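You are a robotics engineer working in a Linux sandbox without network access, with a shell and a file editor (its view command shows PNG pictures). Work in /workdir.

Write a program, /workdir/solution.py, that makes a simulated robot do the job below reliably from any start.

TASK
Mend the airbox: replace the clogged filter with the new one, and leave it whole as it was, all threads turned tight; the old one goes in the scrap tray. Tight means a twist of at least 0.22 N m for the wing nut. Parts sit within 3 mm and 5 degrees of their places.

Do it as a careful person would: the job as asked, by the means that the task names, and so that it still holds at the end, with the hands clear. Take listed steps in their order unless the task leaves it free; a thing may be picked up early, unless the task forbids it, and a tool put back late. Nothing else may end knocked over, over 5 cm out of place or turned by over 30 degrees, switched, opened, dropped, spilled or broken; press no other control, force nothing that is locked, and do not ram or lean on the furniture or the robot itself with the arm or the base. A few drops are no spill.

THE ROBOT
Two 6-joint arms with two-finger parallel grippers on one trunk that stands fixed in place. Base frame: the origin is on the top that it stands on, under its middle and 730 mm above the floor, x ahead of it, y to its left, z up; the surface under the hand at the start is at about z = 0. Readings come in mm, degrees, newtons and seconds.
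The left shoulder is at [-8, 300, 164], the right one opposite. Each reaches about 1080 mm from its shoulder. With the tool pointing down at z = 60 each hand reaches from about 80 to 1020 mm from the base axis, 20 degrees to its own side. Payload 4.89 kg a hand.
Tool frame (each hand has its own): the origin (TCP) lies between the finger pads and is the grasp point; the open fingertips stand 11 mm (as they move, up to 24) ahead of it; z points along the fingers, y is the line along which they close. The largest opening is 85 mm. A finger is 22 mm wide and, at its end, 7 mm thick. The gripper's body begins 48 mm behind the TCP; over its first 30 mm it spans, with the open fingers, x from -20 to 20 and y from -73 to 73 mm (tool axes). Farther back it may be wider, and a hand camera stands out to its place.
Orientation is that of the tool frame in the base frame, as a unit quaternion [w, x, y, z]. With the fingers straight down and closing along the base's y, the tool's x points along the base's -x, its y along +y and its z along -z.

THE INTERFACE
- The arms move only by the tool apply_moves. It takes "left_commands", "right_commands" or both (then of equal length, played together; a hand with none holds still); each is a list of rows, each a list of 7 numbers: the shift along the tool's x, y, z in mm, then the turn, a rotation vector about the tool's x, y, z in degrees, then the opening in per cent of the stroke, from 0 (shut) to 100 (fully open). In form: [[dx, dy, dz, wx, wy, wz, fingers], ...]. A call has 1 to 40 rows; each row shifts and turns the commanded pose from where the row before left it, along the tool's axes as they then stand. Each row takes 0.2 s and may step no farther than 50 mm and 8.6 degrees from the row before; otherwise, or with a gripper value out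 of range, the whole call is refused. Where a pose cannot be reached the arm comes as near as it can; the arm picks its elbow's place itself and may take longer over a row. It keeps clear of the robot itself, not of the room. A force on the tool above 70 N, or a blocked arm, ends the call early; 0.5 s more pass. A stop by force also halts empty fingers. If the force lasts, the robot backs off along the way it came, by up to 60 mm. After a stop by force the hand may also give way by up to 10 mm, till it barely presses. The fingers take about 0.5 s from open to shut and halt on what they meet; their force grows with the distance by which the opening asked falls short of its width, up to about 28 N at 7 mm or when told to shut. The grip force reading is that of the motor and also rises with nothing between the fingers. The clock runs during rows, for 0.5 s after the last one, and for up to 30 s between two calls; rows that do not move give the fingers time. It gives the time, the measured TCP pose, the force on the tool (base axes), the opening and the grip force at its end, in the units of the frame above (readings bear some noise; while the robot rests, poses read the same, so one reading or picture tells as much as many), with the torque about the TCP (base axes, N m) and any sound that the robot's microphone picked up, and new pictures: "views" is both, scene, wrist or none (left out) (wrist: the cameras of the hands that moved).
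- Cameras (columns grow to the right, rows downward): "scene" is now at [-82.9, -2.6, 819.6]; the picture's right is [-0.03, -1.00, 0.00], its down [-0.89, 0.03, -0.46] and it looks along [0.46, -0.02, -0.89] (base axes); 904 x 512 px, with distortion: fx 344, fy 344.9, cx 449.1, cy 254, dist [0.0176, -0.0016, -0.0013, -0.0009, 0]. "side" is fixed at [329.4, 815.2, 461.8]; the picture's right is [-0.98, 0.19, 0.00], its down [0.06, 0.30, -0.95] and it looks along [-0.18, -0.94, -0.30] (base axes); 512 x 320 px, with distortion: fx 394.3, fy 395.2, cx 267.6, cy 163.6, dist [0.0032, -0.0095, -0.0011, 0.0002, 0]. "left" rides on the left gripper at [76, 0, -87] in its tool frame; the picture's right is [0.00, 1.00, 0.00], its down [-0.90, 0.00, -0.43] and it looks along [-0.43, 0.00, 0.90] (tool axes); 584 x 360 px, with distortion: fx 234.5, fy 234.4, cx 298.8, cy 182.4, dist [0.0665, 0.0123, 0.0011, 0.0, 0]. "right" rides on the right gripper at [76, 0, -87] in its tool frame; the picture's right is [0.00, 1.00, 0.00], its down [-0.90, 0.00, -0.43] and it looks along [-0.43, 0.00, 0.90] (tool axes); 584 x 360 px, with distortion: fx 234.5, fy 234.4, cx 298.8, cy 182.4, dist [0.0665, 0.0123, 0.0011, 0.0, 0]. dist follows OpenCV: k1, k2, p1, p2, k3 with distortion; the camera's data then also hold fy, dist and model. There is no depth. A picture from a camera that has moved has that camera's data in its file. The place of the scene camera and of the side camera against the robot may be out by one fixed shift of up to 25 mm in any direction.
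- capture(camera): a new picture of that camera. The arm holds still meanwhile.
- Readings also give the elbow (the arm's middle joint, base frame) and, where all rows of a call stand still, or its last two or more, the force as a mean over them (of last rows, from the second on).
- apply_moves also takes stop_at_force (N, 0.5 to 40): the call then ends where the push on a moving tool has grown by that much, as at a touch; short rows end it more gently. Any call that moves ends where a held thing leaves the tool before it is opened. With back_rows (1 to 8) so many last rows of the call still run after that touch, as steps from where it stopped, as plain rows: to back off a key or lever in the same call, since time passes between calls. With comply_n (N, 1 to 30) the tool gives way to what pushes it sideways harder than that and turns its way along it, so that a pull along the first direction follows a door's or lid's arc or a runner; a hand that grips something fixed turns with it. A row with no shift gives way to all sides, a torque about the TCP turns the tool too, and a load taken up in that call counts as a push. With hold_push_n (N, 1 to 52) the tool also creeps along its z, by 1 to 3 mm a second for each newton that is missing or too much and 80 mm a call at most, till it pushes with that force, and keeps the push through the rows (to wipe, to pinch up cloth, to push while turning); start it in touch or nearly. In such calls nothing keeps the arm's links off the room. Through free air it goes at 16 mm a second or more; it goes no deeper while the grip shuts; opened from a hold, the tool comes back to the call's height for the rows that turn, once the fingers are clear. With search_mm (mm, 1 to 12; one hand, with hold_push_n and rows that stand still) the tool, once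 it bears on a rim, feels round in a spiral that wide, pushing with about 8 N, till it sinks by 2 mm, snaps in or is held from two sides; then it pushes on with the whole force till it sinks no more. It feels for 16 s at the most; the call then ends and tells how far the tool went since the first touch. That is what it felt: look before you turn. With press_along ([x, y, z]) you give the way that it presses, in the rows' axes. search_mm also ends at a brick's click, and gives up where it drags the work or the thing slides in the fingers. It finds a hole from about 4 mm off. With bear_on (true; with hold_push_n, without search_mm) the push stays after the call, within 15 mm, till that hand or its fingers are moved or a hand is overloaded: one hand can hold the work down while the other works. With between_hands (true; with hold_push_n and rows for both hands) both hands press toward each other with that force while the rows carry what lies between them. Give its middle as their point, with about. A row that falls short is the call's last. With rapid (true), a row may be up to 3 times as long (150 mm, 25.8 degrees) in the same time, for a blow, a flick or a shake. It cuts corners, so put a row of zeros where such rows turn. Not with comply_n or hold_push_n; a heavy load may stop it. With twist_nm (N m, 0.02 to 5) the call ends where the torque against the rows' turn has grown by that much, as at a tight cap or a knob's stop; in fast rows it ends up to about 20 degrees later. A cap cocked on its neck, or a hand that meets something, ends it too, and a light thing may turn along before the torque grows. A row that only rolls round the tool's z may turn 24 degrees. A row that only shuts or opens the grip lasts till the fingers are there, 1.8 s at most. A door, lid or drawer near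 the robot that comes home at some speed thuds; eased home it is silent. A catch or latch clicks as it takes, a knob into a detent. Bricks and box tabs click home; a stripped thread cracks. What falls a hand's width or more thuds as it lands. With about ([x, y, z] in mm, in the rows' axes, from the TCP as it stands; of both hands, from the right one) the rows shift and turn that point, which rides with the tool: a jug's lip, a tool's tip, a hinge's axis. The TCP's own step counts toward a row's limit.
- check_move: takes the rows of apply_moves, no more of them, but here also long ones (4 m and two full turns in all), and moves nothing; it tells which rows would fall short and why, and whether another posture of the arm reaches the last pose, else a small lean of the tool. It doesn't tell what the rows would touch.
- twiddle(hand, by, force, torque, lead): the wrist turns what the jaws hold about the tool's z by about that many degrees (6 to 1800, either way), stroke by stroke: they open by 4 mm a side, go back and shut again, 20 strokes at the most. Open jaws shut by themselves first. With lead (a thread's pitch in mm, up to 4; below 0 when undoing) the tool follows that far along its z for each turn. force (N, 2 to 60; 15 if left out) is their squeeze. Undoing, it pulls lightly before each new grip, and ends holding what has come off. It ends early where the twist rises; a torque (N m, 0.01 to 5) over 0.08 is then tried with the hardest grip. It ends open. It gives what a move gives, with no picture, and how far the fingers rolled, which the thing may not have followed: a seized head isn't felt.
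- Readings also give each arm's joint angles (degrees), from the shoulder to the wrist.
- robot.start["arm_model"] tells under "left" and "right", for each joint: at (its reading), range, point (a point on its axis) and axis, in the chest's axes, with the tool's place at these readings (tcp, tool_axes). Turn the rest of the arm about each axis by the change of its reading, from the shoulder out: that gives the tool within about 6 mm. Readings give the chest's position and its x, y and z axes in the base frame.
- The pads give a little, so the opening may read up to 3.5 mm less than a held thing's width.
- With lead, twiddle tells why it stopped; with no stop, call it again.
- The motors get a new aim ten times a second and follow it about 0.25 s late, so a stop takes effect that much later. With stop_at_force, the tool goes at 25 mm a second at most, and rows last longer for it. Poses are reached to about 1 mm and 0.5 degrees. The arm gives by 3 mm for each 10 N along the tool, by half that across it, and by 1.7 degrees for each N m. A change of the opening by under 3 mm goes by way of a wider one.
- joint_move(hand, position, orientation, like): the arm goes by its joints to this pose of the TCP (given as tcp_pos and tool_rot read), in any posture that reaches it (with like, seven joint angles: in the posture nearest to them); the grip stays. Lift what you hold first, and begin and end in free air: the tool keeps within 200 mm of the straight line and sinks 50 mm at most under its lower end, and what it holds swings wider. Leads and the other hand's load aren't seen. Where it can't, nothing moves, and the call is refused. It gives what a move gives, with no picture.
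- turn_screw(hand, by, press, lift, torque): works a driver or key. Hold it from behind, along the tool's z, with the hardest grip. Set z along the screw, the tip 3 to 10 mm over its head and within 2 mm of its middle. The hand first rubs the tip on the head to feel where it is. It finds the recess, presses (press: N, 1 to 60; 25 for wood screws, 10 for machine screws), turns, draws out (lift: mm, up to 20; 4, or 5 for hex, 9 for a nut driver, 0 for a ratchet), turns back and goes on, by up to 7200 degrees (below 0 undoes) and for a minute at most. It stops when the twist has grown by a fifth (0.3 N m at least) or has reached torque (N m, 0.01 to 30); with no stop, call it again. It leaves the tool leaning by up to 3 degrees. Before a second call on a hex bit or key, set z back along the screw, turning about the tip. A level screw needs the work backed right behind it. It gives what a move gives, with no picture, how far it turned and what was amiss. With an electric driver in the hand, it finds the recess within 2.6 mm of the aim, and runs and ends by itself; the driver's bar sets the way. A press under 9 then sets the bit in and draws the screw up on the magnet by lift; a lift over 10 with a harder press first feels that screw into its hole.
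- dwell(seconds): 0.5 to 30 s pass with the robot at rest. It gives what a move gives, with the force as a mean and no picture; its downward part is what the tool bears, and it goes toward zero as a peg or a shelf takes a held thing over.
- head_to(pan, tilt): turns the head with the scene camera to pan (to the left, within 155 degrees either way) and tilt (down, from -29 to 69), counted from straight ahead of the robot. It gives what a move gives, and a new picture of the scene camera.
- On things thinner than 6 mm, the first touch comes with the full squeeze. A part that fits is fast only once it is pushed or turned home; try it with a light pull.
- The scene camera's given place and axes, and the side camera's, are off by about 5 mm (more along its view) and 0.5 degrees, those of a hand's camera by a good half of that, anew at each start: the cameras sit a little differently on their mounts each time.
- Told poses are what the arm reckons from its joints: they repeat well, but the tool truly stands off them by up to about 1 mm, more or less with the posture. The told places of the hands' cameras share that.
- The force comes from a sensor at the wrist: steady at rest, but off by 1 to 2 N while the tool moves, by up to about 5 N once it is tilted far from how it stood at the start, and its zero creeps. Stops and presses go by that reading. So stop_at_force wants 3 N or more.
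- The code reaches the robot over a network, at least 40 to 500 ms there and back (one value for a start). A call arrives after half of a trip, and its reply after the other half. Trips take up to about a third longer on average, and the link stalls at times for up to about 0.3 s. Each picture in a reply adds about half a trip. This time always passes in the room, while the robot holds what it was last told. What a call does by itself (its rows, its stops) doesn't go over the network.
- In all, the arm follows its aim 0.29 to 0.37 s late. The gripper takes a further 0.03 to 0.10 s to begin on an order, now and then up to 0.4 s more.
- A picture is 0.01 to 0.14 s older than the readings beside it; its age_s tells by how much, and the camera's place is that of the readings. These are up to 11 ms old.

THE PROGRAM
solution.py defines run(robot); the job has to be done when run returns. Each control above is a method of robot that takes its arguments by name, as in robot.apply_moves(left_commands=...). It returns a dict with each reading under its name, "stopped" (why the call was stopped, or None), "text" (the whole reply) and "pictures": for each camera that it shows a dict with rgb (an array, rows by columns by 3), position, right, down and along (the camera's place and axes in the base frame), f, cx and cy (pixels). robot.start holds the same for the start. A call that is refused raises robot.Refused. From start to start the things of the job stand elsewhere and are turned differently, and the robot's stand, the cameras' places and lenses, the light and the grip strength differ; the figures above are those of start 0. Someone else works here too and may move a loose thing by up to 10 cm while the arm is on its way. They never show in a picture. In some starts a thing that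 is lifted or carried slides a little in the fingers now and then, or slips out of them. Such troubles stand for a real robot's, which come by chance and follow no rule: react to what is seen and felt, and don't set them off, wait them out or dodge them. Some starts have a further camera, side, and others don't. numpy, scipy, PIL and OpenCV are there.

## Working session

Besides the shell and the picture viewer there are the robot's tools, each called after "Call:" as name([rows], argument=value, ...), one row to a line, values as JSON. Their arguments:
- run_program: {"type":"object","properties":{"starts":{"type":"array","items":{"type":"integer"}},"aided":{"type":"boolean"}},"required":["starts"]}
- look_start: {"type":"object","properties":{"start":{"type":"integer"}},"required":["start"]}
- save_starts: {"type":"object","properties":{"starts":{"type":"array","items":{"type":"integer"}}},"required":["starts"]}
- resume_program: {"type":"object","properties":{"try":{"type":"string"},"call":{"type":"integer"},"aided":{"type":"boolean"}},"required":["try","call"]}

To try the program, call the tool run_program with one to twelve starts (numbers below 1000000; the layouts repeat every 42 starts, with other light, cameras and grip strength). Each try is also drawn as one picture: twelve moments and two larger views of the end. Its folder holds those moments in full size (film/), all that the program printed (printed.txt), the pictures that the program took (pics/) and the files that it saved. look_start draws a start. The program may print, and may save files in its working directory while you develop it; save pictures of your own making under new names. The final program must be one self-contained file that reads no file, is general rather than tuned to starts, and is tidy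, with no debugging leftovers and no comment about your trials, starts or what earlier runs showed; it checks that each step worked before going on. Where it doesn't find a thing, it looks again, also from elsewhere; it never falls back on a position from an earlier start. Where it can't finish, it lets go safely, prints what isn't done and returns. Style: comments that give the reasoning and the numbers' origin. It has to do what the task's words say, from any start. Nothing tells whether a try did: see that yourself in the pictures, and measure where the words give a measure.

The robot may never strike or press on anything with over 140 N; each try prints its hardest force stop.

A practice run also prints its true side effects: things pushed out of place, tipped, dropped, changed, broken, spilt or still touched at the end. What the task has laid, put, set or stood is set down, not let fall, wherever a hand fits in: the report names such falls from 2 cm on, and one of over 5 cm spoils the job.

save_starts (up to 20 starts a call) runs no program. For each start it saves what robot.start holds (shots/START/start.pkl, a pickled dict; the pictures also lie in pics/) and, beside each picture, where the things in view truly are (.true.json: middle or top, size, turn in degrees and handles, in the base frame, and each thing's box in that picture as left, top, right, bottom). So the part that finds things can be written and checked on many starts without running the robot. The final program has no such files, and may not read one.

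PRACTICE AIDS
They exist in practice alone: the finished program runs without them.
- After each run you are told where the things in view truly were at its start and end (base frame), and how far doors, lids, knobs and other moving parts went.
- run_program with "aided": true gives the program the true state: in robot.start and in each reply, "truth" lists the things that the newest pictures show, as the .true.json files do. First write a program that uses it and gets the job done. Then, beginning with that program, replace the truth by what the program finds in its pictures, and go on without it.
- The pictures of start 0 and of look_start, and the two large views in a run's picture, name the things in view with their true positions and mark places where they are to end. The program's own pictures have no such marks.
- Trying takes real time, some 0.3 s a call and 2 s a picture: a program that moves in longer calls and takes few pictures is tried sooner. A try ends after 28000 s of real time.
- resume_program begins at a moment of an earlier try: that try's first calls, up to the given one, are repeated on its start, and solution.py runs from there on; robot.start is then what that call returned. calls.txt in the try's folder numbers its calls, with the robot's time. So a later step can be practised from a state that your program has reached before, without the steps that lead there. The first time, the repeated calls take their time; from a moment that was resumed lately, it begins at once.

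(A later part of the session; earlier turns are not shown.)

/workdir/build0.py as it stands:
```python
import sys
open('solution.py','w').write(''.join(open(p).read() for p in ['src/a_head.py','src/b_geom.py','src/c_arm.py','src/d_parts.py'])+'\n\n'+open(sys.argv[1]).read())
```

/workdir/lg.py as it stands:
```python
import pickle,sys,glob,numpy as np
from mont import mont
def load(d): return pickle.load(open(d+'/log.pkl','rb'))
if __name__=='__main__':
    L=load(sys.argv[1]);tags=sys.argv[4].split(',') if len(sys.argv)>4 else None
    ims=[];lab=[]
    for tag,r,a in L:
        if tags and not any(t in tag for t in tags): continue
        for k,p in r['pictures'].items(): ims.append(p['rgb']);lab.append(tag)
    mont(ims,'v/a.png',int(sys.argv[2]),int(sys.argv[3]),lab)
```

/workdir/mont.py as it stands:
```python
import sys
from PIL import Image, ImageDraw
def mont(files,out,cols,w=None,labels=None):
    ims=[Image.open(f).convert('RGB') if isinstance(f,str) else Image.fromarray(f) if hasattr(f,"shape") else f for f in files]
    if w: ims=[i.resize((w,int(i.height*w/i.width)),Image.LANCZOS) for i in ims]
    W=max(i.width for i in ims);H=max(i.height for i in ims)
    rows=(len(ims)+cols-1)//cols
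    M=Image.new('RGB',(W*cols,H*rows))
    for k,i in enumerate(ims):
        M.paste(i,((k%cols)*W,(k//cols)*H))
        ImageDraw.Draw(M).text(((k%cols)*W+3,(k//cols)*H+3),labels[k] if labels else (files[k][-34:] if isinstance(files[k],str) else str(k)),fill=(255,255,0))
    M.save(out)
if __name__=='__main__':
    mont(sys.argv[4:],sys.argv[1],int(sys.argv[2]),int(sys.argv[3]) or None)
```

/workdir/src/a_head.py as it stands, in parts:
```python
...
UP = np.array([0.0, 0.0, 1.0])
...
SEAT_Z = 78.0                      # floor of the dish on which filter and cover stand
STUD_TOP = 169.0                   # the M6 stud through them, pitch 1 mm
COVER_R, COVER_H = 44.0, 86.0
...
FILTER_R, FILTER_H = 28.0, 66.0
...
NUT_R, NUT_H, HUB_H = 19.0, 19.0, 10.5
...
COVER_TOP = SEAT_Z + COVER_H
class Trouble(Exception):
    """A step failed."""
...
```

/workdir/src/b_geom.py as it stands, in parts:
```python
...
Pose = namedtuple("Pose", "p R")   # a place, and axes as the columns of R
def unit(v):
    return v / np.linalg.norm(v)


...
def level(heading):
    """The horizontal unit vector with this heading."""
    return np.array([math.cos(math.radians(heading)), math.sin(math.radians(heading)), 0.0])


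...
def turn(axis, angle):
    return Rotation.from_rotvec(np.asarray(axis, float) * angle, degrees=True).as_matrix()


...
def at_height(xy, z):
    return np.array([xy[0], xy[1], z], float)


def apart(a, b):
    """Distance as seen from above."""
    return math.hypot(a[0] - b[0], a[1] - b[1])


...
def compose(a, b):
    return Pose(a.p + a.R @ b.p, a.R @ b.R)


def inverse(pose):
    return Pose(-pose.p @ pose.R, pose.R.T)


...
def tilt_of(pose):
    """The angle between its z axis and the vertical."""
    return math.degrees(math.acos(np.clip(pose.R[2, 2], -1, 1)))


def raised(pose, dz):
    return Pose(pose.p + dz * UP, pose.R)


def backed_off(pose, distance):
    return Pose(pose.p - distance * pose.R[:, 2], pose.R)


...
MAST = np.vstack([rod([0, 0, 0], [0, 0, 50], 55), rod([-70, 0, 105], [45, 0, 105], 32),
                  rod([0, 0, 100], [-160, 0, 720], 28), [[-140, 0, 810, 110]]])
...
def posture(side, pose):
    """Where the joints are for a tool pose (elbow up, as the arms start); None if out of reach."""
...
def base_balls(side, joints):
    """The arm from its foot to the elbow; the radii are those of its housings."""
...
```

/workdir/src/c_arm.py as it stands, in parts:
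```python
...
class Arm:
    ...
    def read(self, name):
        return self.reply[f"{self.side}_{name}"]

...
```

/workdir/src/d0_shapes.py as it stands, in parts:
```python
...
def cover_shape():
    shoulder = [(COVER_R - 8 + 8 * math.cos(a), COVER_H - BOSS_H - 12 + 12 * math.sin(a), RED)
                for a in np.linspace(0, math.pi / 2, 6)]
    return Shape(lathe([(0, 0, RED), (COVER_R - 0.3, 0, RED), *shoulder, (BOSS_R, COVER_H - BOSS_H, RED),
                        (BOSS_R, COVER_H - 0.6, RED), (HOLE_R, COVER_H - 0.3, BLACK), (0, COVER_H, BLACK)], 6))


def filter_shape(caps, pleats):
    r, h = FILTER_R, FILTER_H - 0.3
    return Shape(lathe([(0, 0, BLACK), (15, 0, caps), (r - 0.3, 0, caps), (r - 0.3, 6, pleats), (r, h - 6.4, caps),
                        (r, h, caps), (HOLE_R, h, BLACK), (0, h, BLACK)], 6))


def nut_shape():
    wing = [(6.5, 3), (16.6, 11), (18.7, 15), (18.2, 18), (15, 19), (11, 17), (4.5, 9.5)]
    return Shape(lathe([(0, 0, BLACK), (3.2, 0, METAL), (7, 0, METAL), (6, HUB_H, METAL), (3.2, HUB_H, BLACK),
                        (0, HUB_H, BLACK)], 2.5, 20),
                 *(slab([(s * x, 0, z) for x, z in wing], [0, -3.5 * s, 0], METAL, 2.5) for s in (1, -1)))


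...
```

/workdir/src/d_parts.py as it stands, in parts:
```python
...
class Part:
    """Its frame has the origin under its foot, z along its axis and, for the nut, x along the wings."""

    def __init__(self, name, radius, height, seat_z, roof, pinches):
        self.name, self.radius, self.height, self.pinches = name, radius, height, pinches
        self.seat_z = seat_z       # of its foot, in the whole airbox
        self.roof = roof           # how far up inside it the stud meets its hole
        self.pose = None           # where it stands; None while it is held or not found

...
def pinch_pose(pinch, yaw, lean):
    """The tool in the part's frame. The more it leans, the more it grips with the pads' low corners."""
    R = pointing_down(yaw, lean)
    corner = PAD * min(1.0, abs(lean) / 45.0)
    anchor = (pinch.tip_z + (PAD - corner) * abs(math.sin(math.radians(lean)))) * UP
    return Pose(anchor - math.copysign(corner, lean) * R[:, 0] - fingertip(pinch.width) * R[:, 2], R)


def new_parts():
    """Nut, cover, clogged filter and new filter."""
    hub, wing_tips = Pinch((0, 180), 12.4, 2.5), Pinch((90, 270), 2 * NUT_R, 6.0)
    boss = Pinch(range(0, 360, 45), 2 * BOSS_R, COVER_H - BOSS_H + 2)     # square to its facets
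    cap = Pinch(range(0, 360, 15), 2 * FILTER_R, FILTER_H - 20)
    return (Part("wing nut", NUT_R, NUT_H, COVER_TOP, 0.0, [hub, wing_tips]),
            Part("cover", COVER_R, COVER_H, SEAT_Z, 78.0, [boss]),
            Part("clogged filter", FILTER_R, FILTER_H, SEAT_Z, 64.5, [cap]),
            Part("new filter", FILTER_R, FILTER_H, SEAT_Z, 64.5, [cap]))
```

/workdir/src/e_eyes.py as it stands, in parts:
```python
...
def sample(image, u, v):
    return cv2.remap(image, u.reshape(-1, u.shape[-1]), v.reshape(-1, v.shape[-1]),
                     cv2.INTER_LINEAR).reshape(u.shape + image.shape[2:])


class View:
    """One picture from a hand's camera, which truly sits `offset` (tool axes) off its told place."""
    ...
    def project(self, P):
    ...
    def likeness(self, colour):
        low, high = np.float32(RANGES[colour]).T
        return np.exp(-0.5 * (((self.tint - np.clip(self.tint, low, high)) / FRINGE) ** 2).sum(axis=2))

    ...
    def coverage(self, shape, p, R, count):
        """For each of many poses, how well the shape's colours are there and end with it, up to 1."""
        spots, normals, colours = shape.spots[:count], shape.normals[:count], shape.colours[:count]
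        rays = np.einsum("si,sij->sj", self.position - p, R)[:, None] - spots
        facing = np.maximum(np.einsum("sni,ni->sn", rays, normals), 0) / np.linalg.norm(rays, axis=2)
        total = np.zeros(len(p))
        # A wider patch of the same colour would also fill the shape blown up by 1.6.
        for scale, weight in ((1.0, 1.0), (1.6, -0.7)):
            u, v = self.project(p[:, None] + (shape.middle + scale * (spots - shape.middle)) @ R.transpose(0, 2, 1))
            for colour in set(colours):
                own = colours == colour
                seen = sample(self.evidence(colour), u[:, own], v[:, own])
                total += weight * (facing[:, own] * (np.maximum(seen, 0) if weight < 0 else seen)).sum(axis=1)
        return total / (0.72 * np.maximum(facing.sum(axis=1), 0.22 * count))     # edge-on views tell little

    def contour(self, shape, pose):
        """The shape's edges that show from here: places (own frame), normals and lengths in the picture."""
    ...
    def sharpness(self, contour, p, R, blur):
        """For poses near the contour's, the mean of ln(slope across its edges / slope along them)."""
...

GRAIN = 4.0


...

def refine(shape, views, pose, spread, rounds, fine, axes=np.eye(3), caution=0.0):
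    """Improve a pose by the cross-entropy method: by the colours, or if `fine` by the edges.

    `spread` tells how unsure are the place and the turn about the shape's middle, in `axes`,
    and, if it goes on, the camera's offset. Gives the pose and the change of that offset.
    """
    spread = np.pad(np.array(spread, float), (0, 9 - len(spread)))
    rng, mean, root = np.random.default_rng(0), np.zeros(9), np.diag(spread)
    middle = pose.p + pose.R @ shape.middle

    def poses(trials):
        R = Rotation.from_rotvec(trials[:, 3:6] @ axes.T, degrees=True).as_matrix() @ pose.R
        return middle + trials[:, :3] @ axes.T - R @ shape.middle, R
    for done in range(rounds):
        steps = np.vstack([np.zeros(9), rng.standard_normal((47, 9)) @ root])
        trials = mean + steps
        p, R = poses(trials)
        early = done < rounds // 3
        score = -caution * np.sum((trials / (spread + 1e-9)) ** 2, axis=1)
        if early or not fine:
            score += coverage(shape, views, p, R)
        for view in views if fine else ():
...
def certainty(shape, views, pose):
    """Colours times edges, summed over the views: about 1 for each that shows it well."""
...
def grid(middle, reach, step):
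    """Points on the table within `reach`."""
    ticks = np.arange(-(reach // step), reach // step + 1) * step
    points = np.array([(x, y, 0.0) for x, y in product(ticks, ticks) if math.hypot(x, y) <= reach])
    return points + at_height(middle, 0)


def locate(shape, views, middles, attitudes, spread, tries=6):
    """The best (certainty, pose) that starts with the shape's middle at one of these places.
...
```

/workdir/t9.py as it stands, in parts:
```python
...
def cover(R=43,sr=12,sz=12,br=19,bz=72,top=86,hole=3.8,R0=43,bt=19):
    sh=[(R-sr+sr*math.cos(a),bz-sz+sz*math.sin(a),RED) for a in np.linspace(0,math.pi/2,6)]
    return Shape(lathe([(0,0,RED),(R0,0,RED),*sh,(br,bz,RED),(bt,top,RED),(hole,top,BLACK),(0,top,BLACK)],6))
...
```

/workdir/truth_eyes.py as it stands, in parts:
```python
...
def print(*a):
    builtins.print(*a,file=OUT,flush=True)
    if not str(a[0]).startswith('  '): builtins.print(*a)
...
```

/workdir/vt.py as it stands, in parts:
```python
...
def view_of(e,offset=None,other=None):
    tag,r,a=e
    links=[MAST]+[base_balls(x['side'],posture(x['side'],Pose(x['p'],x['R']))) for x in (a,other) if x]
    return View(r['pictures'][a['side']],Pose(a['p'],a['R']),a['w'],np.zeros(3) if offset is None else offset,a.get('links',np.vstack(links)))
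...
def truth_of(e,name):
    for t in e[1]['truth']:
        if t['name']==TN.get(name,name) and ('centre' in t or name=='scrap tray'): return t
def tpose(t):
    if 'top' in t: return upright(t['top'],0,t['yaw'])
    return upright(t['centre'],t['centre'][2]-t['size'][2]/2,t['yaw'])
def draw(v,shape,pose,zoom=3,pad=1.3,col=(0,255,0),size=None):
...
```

View /workdir/v/a.png

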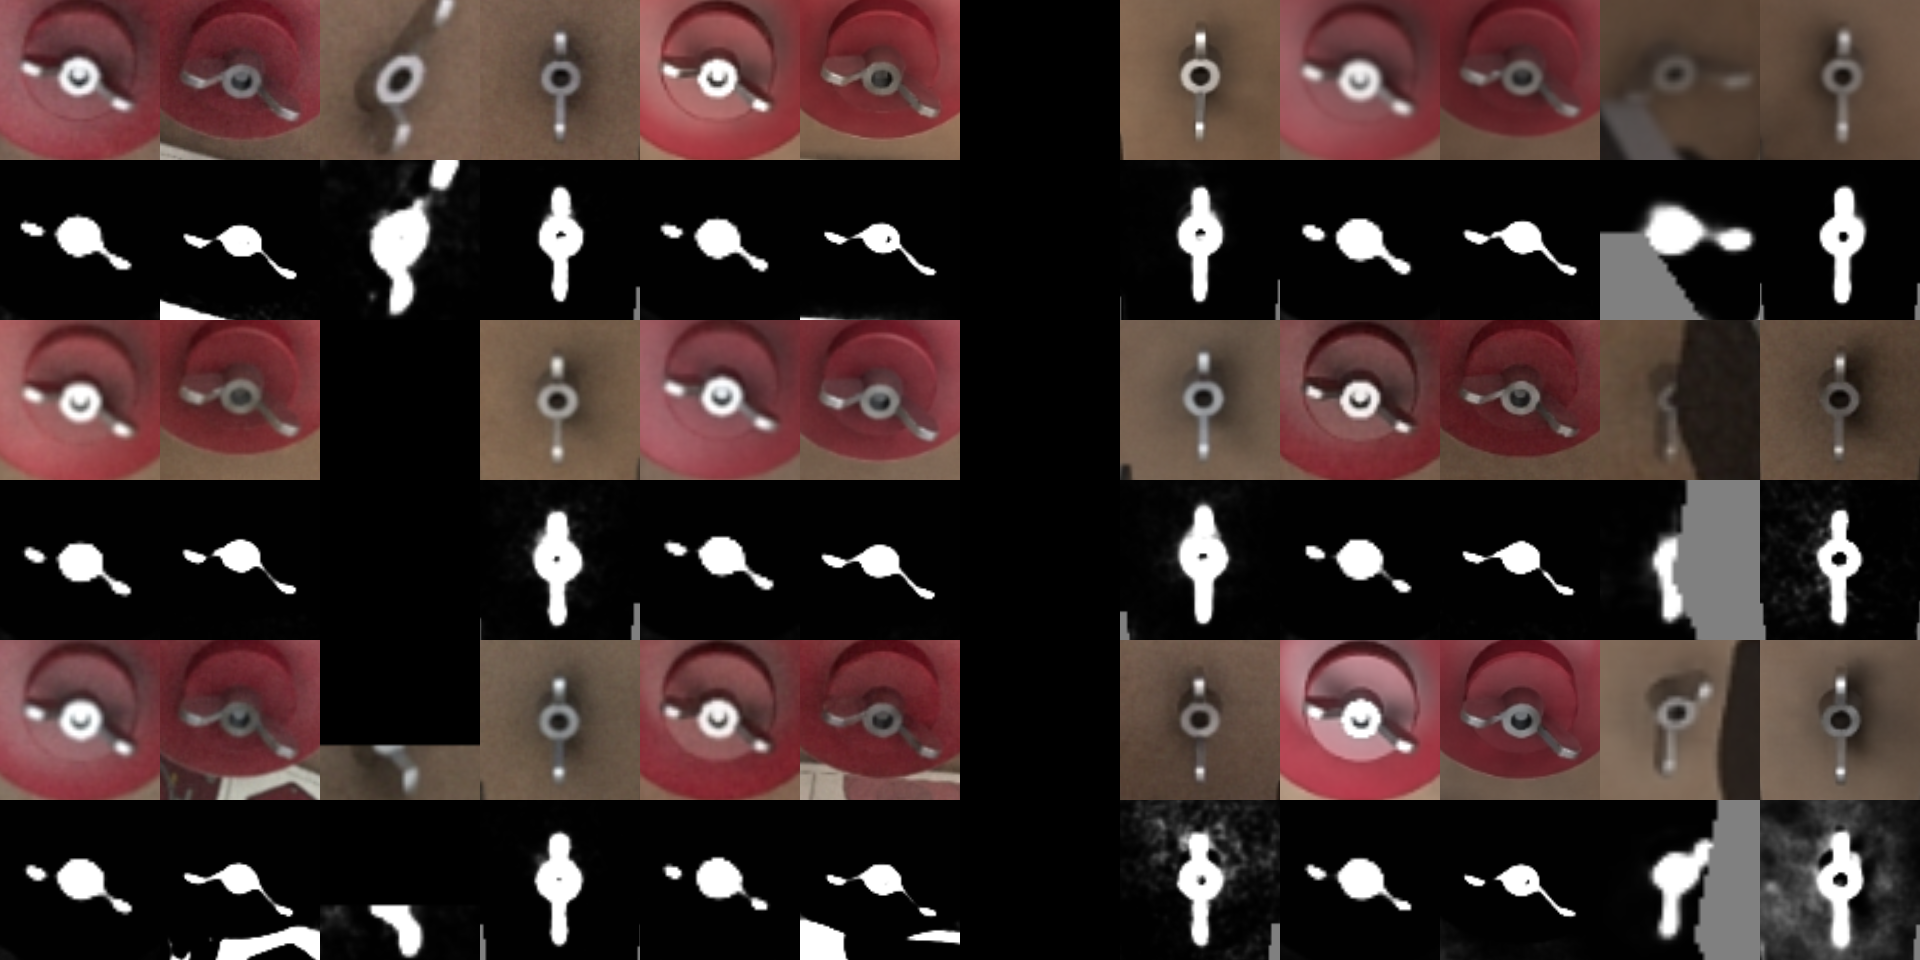

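```bash
cd /workdir; python3 - <<'EOF'
s=open('src/e_eyes.py').read()
s=s.replace('''        total = np.zeros(len(p))
        # A wider''','''        shown = np.minimum(facing.mean(axis=1) / 0.22, 1)      # a sheet seen edge-on tells little
        if METAL in colours:               # its upright faces only mirror what it stands on
            facing = facing * np.clip(1.5 * R[:, 2] @ normals.T, 0.1, 1)
        total = np.zeros(len(p))
        # A wider''')
s=s.replace("        return total / (0.72 * np.maximum(facing.sum(axis=1), 0.22 * count))     # edge-on views tell little","        return shown * total / (0.72 * facing.sum(axis=1) + 1e-6)")
s+='''

def squared_up(pose, yaw):
    """A round part's pose with its x axis at this yaw, or if it lies, with its y axis level."""
    z = pose.R[:, 2]
    y = unit(np.cross(z, level(yaw)) if abs(z[2]) > 0.9 else np.cross(UP, z))
    return Pose(pose.p, np.column_stack([np.cross(y, z), y, z]))


class Eyes:
    """Finds the things with the hands' cameras, whose places are known far better than the others'."""

    def __init__(self, robot, arms):
        self.robot, self.arms = robot, arms
        self.offsets = {arm.side: np.zeros(3) for arm in arms}
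        self.overview = []                 # the views that tell where the table is bare

    def view(self, arm, picture):
        links = [MAST] + [base_balls(each.side, posture(each.side, each.aim)) for each in self.arms]
        return View(picture, arm.pose, arm.width, self.offsets[arm.side], np.vstack(links))

    def look(self, arm):
        return self.view(arm, self.robot.capture(camera=arm.side)["pictures"][arm.side])

    def find_standing(self, shape, yaws, z, least):
        """Where on the whole table a thing stands, by the overview; None if that is less sure than `least`."""
        step = shape.size / (4 + 6 * (len(yaws) > 4))
        spread = (step / 2, step / 2, 0, 0, 0, (yaws[-1] - yaws[0]) / len(yaws) / 2)
        attitudes = [(turn(UP, yaw), z + shape.middle[2]) for yaw in yaws]
        sure, pose = locate(shape, self.overview, grid((150, 0), 680, step), attitudes, spread)
        return pose if sure > least else None

    def find_stud(self, cover, nut, views):
        """The nut's pose, exactly, from views at opposite rolls. These also tell how the camera sits."""
        pose, _ = refine(cover.shape, views, cover.pose, (6, 6), 9, fine=False)
        for size in (2.5, 1.0):
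            pose, change = refine(cover.shape, views, pose, (size, size, 0, 0, 0, 0, size, size, size), 30,
                                  fine=True, caution=0.002)
            views[0].offset += change      # all views of that camera share this array
        attitudes = [(turn(UP, yaw), nut.shape.middle[2]) for yaw in range(0, 180, 15)]
        sure, found = locate(nut.shape, views, at_height(pose.p, COVER_TOP)[None], attitudes, (1, 1, 0, 0, 0, 8), 4)
        if sure < 0.1 * len(views) or certainty(cover.shape, views, pose) < 0.3 * len(views):
            raise Trouble("cover and wing nut are not where they seemed to be")
        return Pose(at_height(pose.p, COVER_TOP), found.R)

    def table_share(self, spots, radius):
        """How much of a disc round each spot is bare table, in the view that shows it best."""
        disc = spots[:, None] + grid((0, 0), radius, radius / 4)
        return np.max([sample(view.likeness(TABLE) * view.open, *view.project(disc)).mean(axis=1)
                       for view in self.overview], axis=0)

    def find_fallen(self, part, views, near, reach, stud):
        """A part in any attitude, on the table or on the airbox."""
        shape = part.shape
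        step = shape.size / 6
        middles = grid(near, reach, step)
        if apart(near, stud) < reach:
            middles = np.vstack([middles] + [grid(stud, 40, step) + z * UP for z in np.arange(SEAT_Z, STUD_TOP + step, step)])
        attitudes = [(R, -((shape.edges - shape.middle) @ R[2]).min()) for R in part.attitudes]
        return locate(shape, views, middles, attitudes, (step / 2, step / 2, step / 2, 8, 8, 8), 10)

    def find_again(self, part, view, reach):
        """A part that may have been pushed along the table, or turned on it, since it was last seen."""
        shape, before = part.shape, part.pose
        middle, step = before.p + before.R @ shape.middle, shape.size / 8
        turns = range(0, 360, 20) if METAL in shape.colours or tilt_of(before) > 8 else [0]
        spread = (step / 2, step / 2, 0, 0, 0, 8 * (len(turns) > 1))
        pose, _ = refine(shape, [view], before, np.multiply(spread, 0.6), 24, fine=True)
        found = [(certainty(shape, [view], pose) + 0.1, pose)]
        if reach:
            found.append(locate(shape, [view], grid(middle, reach, step),
                                [(turn(UP, yaw) @ before.R, middle[2]) for yaw in turns], spread, 4))
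        return max(found, key=lambda item: item[0])

    def in_hand(self, part, view, grip):
        """How a part sits between the pads: it can slide and swivel along them, but not across."""
        tool, found = view.tool, []
        for slide in (0.0, 6.0, 14.0):
            pose = raised(compose(tool, grip), -slide)
            pose, _ = refine(part.shape, [view], pose, (2, 0.7, 3, 0.5, 3, 0), 36, True, tool.R, caution=0.003)
            found.append((certainty(part.shape, [view], pose) - 0.002 * slide, compose(inverse(tool), pose)))
        return max(found, key=lambda item: item[0])
'''
open('src/e_eyes.py','w').write(s)
s=open('src/d_parts.py').read()
s=s.replace('''    def __init__(self, name, radius, height, seat_z, roof, pinches):
        self.name, self.radius, self.height, self.pinches = name, radius, height, pinches
''','''    def __init__(self, name, shape, radius, height, seat_z, roof, pinches, rests):
        self.name, self.shape, self.radius, self.height, self.pinches = name, shape, radius, height, pinches
        # It comes to rest at certain tilts about its x axis, each with yaws that look different.
        self.attitudes = [turn(UP, yaw) @ turn(level(0), tilt) for tilt, yaws in rests for yaw in yaws]
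''')
i=s.index('    return (Part("wing nut"')
s=s[:i]+'''    rolling = [(0, [0]), (90, range(0, 360, 30)), (180, [0])]
    return (Part("wing nut", nut_shape(), NUT_R, NUT_H, COVER_TOP, 0.0, [hub, wing_tips],
                 [(0, range(0, 180, 20)), (112, range(0, 360, 20))]),
            Part("cover", cover_shape(), COVER_R, COVER_H, SEAT_Z, 78.0, [boss], rolling),
            Part("clogged filter", filter_shape(BROWN, BLACK), FILTER_R, FILTER_H, SEAT_Z, 64.5, [cap], rolling),
            Part("new filter", filter_shape(ORANGE, YELLOW), FILTER_R, FILTER_H, SEAT_Z, 64.5, [cap], rolling))
'''
open('src/d_parts.py','w').write(s)
EOF
cat >> vt.py <<'EOF'
PARTS={p.name:p for p in new_parts()};EY=Eyes(None,[])
EOF
cat > t17.py <<'EOF'
from vt import *
OFF=pickle.load(open('v/off.pkl','rb'))
for d in sorted(glob.glob('runs/029*')):
    L=load(d);out=[]
    for i,e in enumerate(L):
        if e[0] in('hand cover','hand new filter','hand clogged filter'):
            n=e[0][5:];part=PARTS[n];v=view_of(e,OFF[d]);t=truth_of(e,n)
            if not t: continue
            tool=v.tool;lean=180-tilt_of(tool);g=inverse(pinch_pose(part.pinches[0],0,round(lean/12)*12*np.sign(tool.R[2,0])))
            t0=time.time();c,G=EY.in_hand(part,v,g);P=compose(tool,G);err=(P.p+P.R@part.shape.middle-t['centre'])@tool.R
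            top=G.p+G.R[:,2]*part.height-(g.p+g.R[:,2]*part.height)
            print(d[-7:],i,n[:5],f"c{c:.2f} top",np.round(top,1),'err',np.round(err,1),f"tilt {tilt_of(P):.1f} {t['tilt']} lean {lean:.0f} {time.time()-t0:.2f}")
EOF
python3 t17.py > v/o.txt; head -50 v/o.txt; python3 - <<'EOF'
import re,numpy as np
R=[]
for l in open('/workdir/v/o.txt'):
    m=re.match(r'(\S+) (\d+) (\S+) c(\S+) top \[(.*?)\] err \[(.*?)\] tilt (\S+) (\S+)',l);e=np.array(m[6].split(),float)
    R.append((m[3],float(m[4]),*e,float(m[7])-float(m[8])))
    if abs(e).max()>2.2 or abs(R[-1][-1])>2.5 or float(m[4])<.5: print('BAD',l,end='')
for n in('cover','clogg','new'):
    A=np.array([r[1:] for r in R if r[0].startswith(n)]);print(n,len(A),A.mean(0).round(2),A.std(0).round(2))
EOF
```

```text
start10 13 cover c0.70 top [ 0.4 -0.1  1.2] err [-0.  -0.   0.4] tilt 0.3 0 lean 0 0.11
start10 14 cover c0.74 top [0.9 0.2 0.2] err [0.4 1.1 0. ] tilt 0.3 1 lean 0 0.11
start10 17 clogg c0.83 top [0.2 0.4 2.4] err [-0.9  1.3  1.1] tilt 1.4 0 lean 0 0.12
start10 18 clogg c1.27 top [0.6 0.1 1.3] err [-0.2  0.7  0.8] tilt 0.7 0 lean 0 0.12
start10 21 new f c1.22 top [1.1 0.2 0.9] err [0.7 0.8 0.1] tilt 0.7 0 lean 0 0.13
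start10 22 new f c1.23 top [1.4 0.3 0.7] err [ 0.9  1.6 -0. ] tilt 0.4 0 lean 0 0.13
start10 23 new f c1.21 top [ 1.6 -0.1  0.4] err [1.1 1.2 0. ] tilt 1.2 0 lean 0 0.12
start10 24 new f c0.92 top [1.3 0.4 0.9] err [0.5 1.  0.4] tilt 0.8 0 lean 0 0.12
start10 28 cover c0.76 top [2.1 0.3 0.4] err [-0.2  1.4  0.3] tilt 0.3 0 lean 0 0.11
start10 29 cover c0.69 top [1.9 0.3 0.3] err [0.2 1.1 0.4] tilt 0.4 0 lean 0 0.12
start10 30 cover c0.80 top [ 2.2 -0.1  0.3] err [ 0.4  1.1 -0.3] tilt 0.2 0 lean 0 0.12
start10 31 cover c0.81 top [2.  0.4 0.3] err [0.2 1.3 0.2] tilt 0.4 0 lean 0 0.12
start11 13 cover c0.87 top [1.3 0.6 5.1] err [ 0.3 -0.1  0.4] tilt 0.8 0 lean 0 0.12
start11 14 cover c0.76 top [1.3 0.6 5.1] err [ 0.8 -0.2 -0.2] tilt 0.4 0 lean 0 0.13
start11 17 clogg c0.90 top [0.1 0.5 2.2] err [0.  0.4 1.5] tilt 1.5 0 lean 0 0.12
start11 18 clogg c1.38 top [0.6 0.  0.9] err [1.3 0.3 0.5] tilt 0.8 0 lean 0 0.12
start11 21 new f c1.25 top [0.2 0.6 3. ] err [-1.4  0.2  1.5] tilt 1.0 1 lean 0 0.13
start11 22 new f c1.20 top [1.5 0.5 1. ] err [ 1.5  0.4 -0.1] tilt 1.2 1 lean 0 0.13
start11 23 new f c1.34 top [0.9 1.  2.2] err [0.1 0.5 1.7] tilt 0.6 1 lean 0 0.13
start11 24 new f c1.04 top [1.1 0.5 2. ] err [ 0.6 -0.2  0.5] tilt 1.0 1 lean 0 0.13
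start11 28 cover c0.82 top [1.  0.3 1.2] err [ 0.5 -0.4  0.7] tilt 0.4 0 lean 0 0.12
start11 29 cover c0.83 top [0.9 0.3 0.9] err [0.3 1.  1. ] tilt 0.7 0 lean 0 0.12
start11 30 cover c0.87 top [1.2 0.4 0.8] err [0.8 0.1 0.8] tilt 0.6 0 lean 0 0.13
start11 31 cover c0.88 top [1.1 0.7 1.3] err [0.1 0.8 0.8] tilt 0.8 0 lean 0 0.13
start13 13 cover c0.80 top [0.9 0.  0.6] err [-0.7 -0.2 -0.4] tilt 0.6 0 lean 0 0.12
start13 14 cover c0.88 top [1.4 0.3 7.5] err [ 0.3 -0.7  0.7] tilt 0.9 1 lean 0 0.12
start13 17 clogg c0.79 top [0.6 0.2 2.4] err [-0.9 -0.3  1.3] tilt 1.6 0 lean 0 0.12
start13 18 clogg c1.35 top [1.4 0.7 4.4] err [ 0.4  0.7 -0.7] tilt 0.5 0 lean 0 0.11
start13 21 new f c1.11 top [0.2 0.5 1.7] err [-0.2 -0.2  1. ] tilt 0.5 0 lean 0 0.12
start13 22 new f c1.25 top [-0.4  0.2  1.9] err [-1.1  0.3  0.4] tilt 1.6 0 lean 0 0.12
start13 23 new f c1.16 top [0.9 0.  0.6] err [ 1.7  0.3 -0.2] tilt 1.6 0 lean 0 0.12
start13 24 new f c0.80 top [0.8 0.2 0.8] err [ 0.7  0.1 -0.1] tilt 0.8 0 lean 0 0.13
start13 28 cover c0.80 top [0.8 0.3 1.1] err [0.6 0.  0.6] tilt 0.5 0 lean 0 0.12
start13 29 cover c0.76 top [0.9 0.3 0.5] err [-0.4 -0.5  0.2] tilt 1.0 0 lean 0 0.12
start13 30 cover c0.85 top [0.2 0.2 0.5] err [-0.3 -0.5 -0.6] tilt 0.5 0 lean 0 0.11
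start13 31 cover c0.78 top [0.5 0.2 0.7] err [-0.3 -0.7  0.2] tilt 0.6 0 lean 0 0.12
start14 13 cover c0.87 top [ 0.5 -0.  -0.8] err [ 0.5 -0.8  0.2] tilt 0.8 0 lean 0 0.13
start14 14 cover c0.90 top [ 0.  -0.6  0.2] err [-0.2 -0.9  0.7] tilt 0.4 0 lean 0 0.12
start14 17 clogg c0.78 top [-0.2 -0.3  1.3] err [-0.2 -0.4  0.5] tilt 1.9 1 lean 0 0.11
start14 18 clogg c1.37 top [ 1.1 -0.3  0.4] err [ 1.4 -0.7 -0. ] tilt 0.3 1 lean 0 0.12
start14 21 new f c1.22 top [-0.3 -0.3  0.7] err [ 0.6 -1.3  0.8] tilt 0.7 0 lean 0 0.12
start14 22 new f c1.11 top [ 0.7 -0.5 -0.3] err [ 1.7 -0.2 -0. ] tilt 1.1 0 lean 0 0.12
start14 23 new f c1.21 top [ 0.8 -0.1 -0.2] err [ 1.4 -1.2 -0.9] tilt 0.9 0 lean 0 0.11
start14 24 new f c0.99 top [-0.1 -0.1  0.5] err [ 0.1 -1.3 -0.1] tilt 0.3 0 lean 0 0.11
start14 28 cover c0.89 top [-0.3 -0.8  0.8] err [-0.1 -1.1  1.2] tilt 0.5 0 lean 0 0.10
start14 29 cover c0.86 top [-0.7 -0.5  0.9] err [-0.3 -1.3 -0.1] tilt 0.8 0 lean 0 0.10
start14 30 cover c0.92 top [-0.5 -0.4  0.6] err [-0.4 -0.9  0.6] tilt 0.3 0 lean 0 0.10
start14 31 cover c0.80 top [-0.3 -0.3  0.5] err [ 0.3 -0.8 -0.1] tilt 0.6 0 lean 0 0.10
start15 13 cover c0.76 top [1.  1.1 0.2] err [ 0.6  1.6 -0.1] tilt 0.5 0 lean 0 0.10
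start15 14 cover c0.83 top [0.1 1.  0.3] err [-0.6  0.8 -0.2] tilt 0.4 0 lean 0 0.10Traceback (most recent call last):
  File "<stdin>", line 4, in <module>
TypeError: 'NoneType' object is not subscriptable
```

```bash
cd /workdir; python3 - <<'EOF'
s=open('src/e_eyes.py').read()
s=s.replace('''def refine(shape, views, pose, spread, rounds, fine, axes=np.eye(3), caution=0.0):''','''def refine(shape, views, pose, spread, rounds, fine, frame=None, caution=0.0):''')
s=s.replace('''    `spread` tells how unsure are the place and the turn about the shape's middle, in `axes`,
    and, if it goes on, the camera's offset. Gives the pose and the change of that offset.''','''    `spread` tells how unsure are the shift and the turn in `frame` (base axes at the shape's
    middle if left out) and, if it goes on, the camera's offset. `caution` is what a change by
    the spread costs. Gives the pose and the change of that offset.''')
s=s.replace('''    middle = pose.p + pose.R @ shape.middle

    def poses(trials):
        R = Rotation.from_rotvec(trials[:, 3:6] @ axes.T, degrees=True).as_matrix() @ pose.R
        return middle + trials[:, :3] @ axes.T - R @ shape.middle, R
''','''    pivot, axes = frame or (pose.p + pose.R @ shape.middle, np.eye(3))

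    def poses(trials):
        turns = Rotation.from_rotvec(trials[:, 3:6] @ axes.T, degrees=True).as_matrix()
        return pivot + trials[:, :3] @ axes.T + turns @ (pose.p - pivot), turns @ pose.R
''')
s=s.replace("(2, 0.7, 3, 0.5, 3, 0), 36, True, tool.R, caution=0.003)","(1.2, 0.6, 3, 0.5, 3), 39, True, backed_off(tool, -12), CAUT)")
s=s.replace("GRAIN = 4.0","GRAIN = 4.0\nCAUT = 0.01")
open('src/e_eyes.py','w').write(s)
EOF
cat > t17.py <<'EOF'
from vt import *
import vt
OFF=pickle.load(open('v/off.pkl','rb'));R=[]
for a in sys.argv[1:]: k,x=a.split('=');setattr(vt,k,float(x))
for d in sorted(glob.glob('runs/029*')):
    L=load(d);out=[];g=None
    for i,e in enumerate(L):
        if e[0].startswith('has_moved'): g=None
        if e[0] in('hand cover','hand new filter','hand clogged filter'):
            n=e[0][5:];part=PARTS[n];v=view_of(e,OFF[d]);t=truth_of(e,n)
            if not t: continue
            tool=v.tool;lean=180-tilt_of(tool);g0=inverse(pinch_pose(part.pinches[0],0,round(lean/12)*12*np.sign(tool.R[2,0])))
            c,G=EY.in_hand(part,v,g or g0);P=compose(tool,G);err=(P.p+P.R@part.shape.middle-t['centre'])@tool.R
            dlt=G.p+G.R[:,2]*part.height-(g.p+g.R[:,2]*part.height) if g else np.full(3,np.nan);g=G
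            R.append((n,c,*err,tilt_of(P)-t['tilt'],*dlt))
            if abs(err).max()>2.2 or abs(R[-1][5])>2.5 or c<.5: print(d[-7:],i,n[:5],f"c{c:.2f}",'err',np.round(err,1),f"tilt {tilt_of(P):.1f} {t['tilt']} lean {lean:.0f}",np.round(G.p-g0.p,1))
for n in('cover','clogg','new'):
    A=np.array([r[1:] for r in R if r[0].startswith(n)]);print(n,len(A),A[:,:5].mean(0).round(2),A[:,:5].std(0).round(2),'step',np.nanmedian(abs(A[:,5:]),0))
EOF
export OMP_NUM_THREADS=1; python3 t17.py CAUT=0.01 > v/o1.txt & python3 t17.py CAUT=0.03 > v/o2.txt; wait; cat v/o1.txt v/o2.txt;  python3 t17.py CAUT=0.01 GRAIN=12 > v/o1.txt & python3 t17.py CAUT=0.01 GRAIN=1.5 > v/o2.txt; wait; tail -n 3 v/o1.txt v/o2.txt
```

```text
start18 17 clogg c0.83 err [-3.1  0.5  2. ] tilt 1.5 0 lean 0 [-3.5  0.4  2.7]
start18 22 new f c1.22 err [-3.  -0.1  2. ] tilt 1.6 0 lean 0 [-4.2  0.5  2.5]
start18 23 new f c1.19 err [-3.1 -0.3  2.7] tilt 2.2 0 lean 0 [-4.4  0.5  3.2]
start18 24 new f c1.01 err [-2.6  0.6  1.9] tilt 0.8 0 lean 0 [-2.7  0.4  3. ]
start19 17 clogg c0.73 err [-2.4  0.4  2.8] tilt 1.7 0 lean 0 [-2.7  0.7  3. ]
start19 22 new f c1.23 err [-2.5 -0.1  3. ] tilt 1.4 0 lean 0 [-3.2  0.8  4.1]
start19 23 new f c1.10 err [-3.   0.3  2.3] tilt 1.6 0 lean 0 [-3.3  1.1  4. ]
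start20 22 clogg c0.26 err [-0.7  0.2 12.6] tilt 2.5 4 lean 0 [-3.9  1.6 -0.5]
start20 29 new f c1.29 err [-3.   0.3  2.6] tilt 1.2 0 lean 0 [-3.3  1.5  3.1]
start20 30 new f c1.34 err [-3.5  0.3  2.7] tilt 1.3 0 lean 0 [-3.9  0.8  3. ]
start20 31 new f c1.37 err [-2.9  0.5  1.9] tilt 1.2 0 lean 0 [-3.7  0.9  2.6]
start20 32 new f c1.02 err [-2.5  0.4  1.7] tilt 0.5 0 lean 0 [-2.5  1.   2.4]
_start8 23 clogg c0.77 err [-2.5  0.6  2.7] tilt 1.8 0 lean 0 [-1.9  0.2  4. ]
_start8 27 new f c1.23 err [-1.9  0.7  2.5] tilt 1.5 0 lean 0 [-1.9  0.4  3.5]
_start8 28 new f c1.26 err [-2.7  0.2  2.7] tilt 1.6 0 lean 0 [-1.6  0.3  3.8]
_start8 31 new f c1.23 err [-2.4  0.9  3.1] tilt 1.8 0 lean 0 [-1.2  0.7  3.6]
_start8 33 new f c1.24 err [-2.6  0.9  2.9] tilt 2.0 0 lean 0 [-1.1  0.7  3.6]
_start8 34 new f c0.98 err [-1.4  1.2  2.2] tilt 1.4 0 lean 0 [0.  0.8 3.4]
_start9 23 clogg c1.11 err [-2.2  0.6  2. ] tilt 1.8 0 lean 0 [-2.3  0.3  3. ]
cover 66 [ 0.82 -0.13 -0.04  0.47  0.39] [0.07 0.53 0.79 0.46 0.28] step [0.25 0.14 0.29]
clogg 24 [ 1.04 -0.66  0.23  1.55  0.92] [0.32 1.12 0.67 2.47 0.74] step [0.37 0.41 1.16]
new 46 [ 1.15 -0.99  0.15  1.28  1.02] [0.14 1.46 0.8  1.02 0.65] step [0.28 0.16 0.3 ]
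start16 21 new f c1.14 err [-2.5 -0.5  2.2] tilt 2.1 0 lean 0 [-4.  -0.5  3.5]
start16 22 new f c1.13 err [-2.4 -1.1  2.5] tilt 2.0 0 lean 0 [-3.6 -1.   3.2]
start18 17 clogg c0.82 err [-3.   0.4  2. ] tilt 1.5 0 lean 0 [-3.4  0.2  2.7]
start18 22 new f c1.23 err [-3.1 -0.4  2.3] tilt 1.6 0 lean 0 [-4.3  0.1  2.7]
start18 24 new f c1.00 err [-3.1  0.3  2.5] tilt 1.0 0 lean 0 [-3.3 -0.3  3.6]
start19 17 clogg c0.72 err [-2.5  0.3  3. ] tilt 1.7 0 lean 0 [-2.7  0.7  3.2]
start19 21 new f c0.98 err [-2.9 -0.2  2.6] tilt 1.3 0 lean 0 [-3.7 -0.1  4.4]
start19 22 new f c1.23 err [-2.6 -0.3  3.1] tilt 1.4 0 lean 0 [-3.3  0.6  4.2]
start19 23 new f c1.11 err [-3.   0.2  2.4] tilt 1.5 0 lean 0 [-3.4  0.8  4.1]
start19 24 new f c0.86 err [-1.6 -0.2  2.2] tilt 1.1 0 lean 0 [-2.5  0.8  4. ]
start20 22 clogg c0.24 err [ 0.2 -0.1 10.3] tilt 2.9 4 lean 0 [-3.3  0.9 -2.8]
start20 29 new f c1.24 err [-2.5  0.1  2.4] tilt 0.8 0 lean 0 [-2.6  1.2  2.9]
start20 30 new f c1.34 err [-3.4  0.4  2.7] tilt 1.2 0 lean 0 [-3.8  0.9  3.1]
start20 31 new f c1.37 err [-2.9  0.5  1.9] tilt 1.2 0 lean 0 [-3.7  0.9  2.7]
start20 32 new f c1.02 err [-2.6  0.3  1.7] tilt 0.5 0 lean 0 [-2.5  0.9  2.3]
_start8 23 clogg c0.76 err [-2.4  0.6  2.5] tilt 1.8 0 lean 0 [-1.8  0.2  3.7]
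_start8 27 new f c1.23 err [-1.7  0.6  2.2] tilt 1.3 0 lean 0 [-1.5  0.4  3.2]
_start8 28 new f c1.25 err [-2.7  0.2  2.7] tilt 1.5 0 lean 0 [-1.6  0.5  3.7]
_start8 31 new f c1.22 err [-2.4  0.8  3. ] tilt 1.7 0 lean 0 [-1.2  0.6  3.6]
_start8 33 new f c1.24 err [-2.6  0.9  2.9] tilt 2.0 0 lean 0 [-1.1  0.6  3.7]
_start8 34 new f c0.98 err [-1.5  1.2  2.4] tilt 1.4 0 lean 0 [-0.   0.8  3.5]
cover 66 [ 0.82 -0.18 -0.02  0.56  0.33] [0.06 0.52 0.78 0.48 0.28] step [0.23 0.1  0.29]
clogg 24 [ 1.03 -0.67  0.19  1.46  0.85] [0.33 1.06 0.64 2.01 0.71] step [0.2  0.25 0.88]
new 46 [ 1.15 -1.    0.1   1.43  0.85] [0.15 1.41 0.78 0.92 0.68] step [0.34 0.16 0.33]
==> v/o1.txt <==
cover 66 [ 0.62 -0.08 -0.01  0.37  0.36] [0.06 0.51 0.79 0.44 0.28] step [0.24 0.1  0.27]
clogg 24 [ 0.79 -0.62  0.19  1.49  0.88] [0.27 1.08 0.65 2.69 0.79] step [0.36 0.2  0.99]
new 46 [ 0.89 -0.97  0.09  1.27  1.02] [0.12 1.38 0.79 0.97 0.62] step [0.35 0.2  0.34]

==> v/o2.txt <==
cover 66 [ 0.97 -0.19 -0.04  0.56  0.41] [0.08 0.55 0.81 0.49 0.31] step [0.24 0.12 0.39]
clogg 24 [ 1.22 -0.72  0.25  1.65  0.91] [0.35 1.1  0.66 2.59 0.81] step [0.31 0.37 1.2 ]
new 46 [ 1.33 -0.81  0.13  1.19  0.99] [0.16 1.55 0.83 1.04 0.65] step [0.35 0.2  0.38]
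```

```bash
cd /workdir; cat > t18.py <<'EOF'
from vt import *
OFF=pickle.load(open('v/off.pkl','rb'));ims=[]
for d,i in (('runs/029_start18',23),('runs/029_start20',30),('runs/029_start19',17)):
    e=load(d)[i];n=e[0][5:];part=PARTS[n];v=view_of(e,OFF[d]);g=inverse(pinch_pose(part.pinches[0],0,0))
    c,G=EY.in_hand(part,v,g);P=compose(v.tool,G);ims.append(draw(v,part.shape,P,6,1.0,size=75))
    T=tpose(truth_of(e,n));T,_=refine(part.shape,[v],T,(1,1,0,0,0,0),24,True);ims.append(draw(v,part.shape,T,6,1.0,size=75))
    print(c,certainty(part.shape,[v],T),[v.sharpness(v.contour(part.shape,X),X.p[None],X.R[None],0) for X in (P,T)])
mont(ims[::2]+ims[1::2],'v/a.png',3,640)
EOF
python3 t18.py
```

```text
1.1774840260758281 1.1949691684173656 [array([1.59], dtype=float32), array([1.51], dtype=float32)]
1.3539986322898543 1.210986787269032 [array([1.5], dtype=float32), array([1.47], dtype=float32)]
0.7326072064331977 0.457834610977484 [array([1.13], dtype=float32), array([0.97], dtype=float32)]
```

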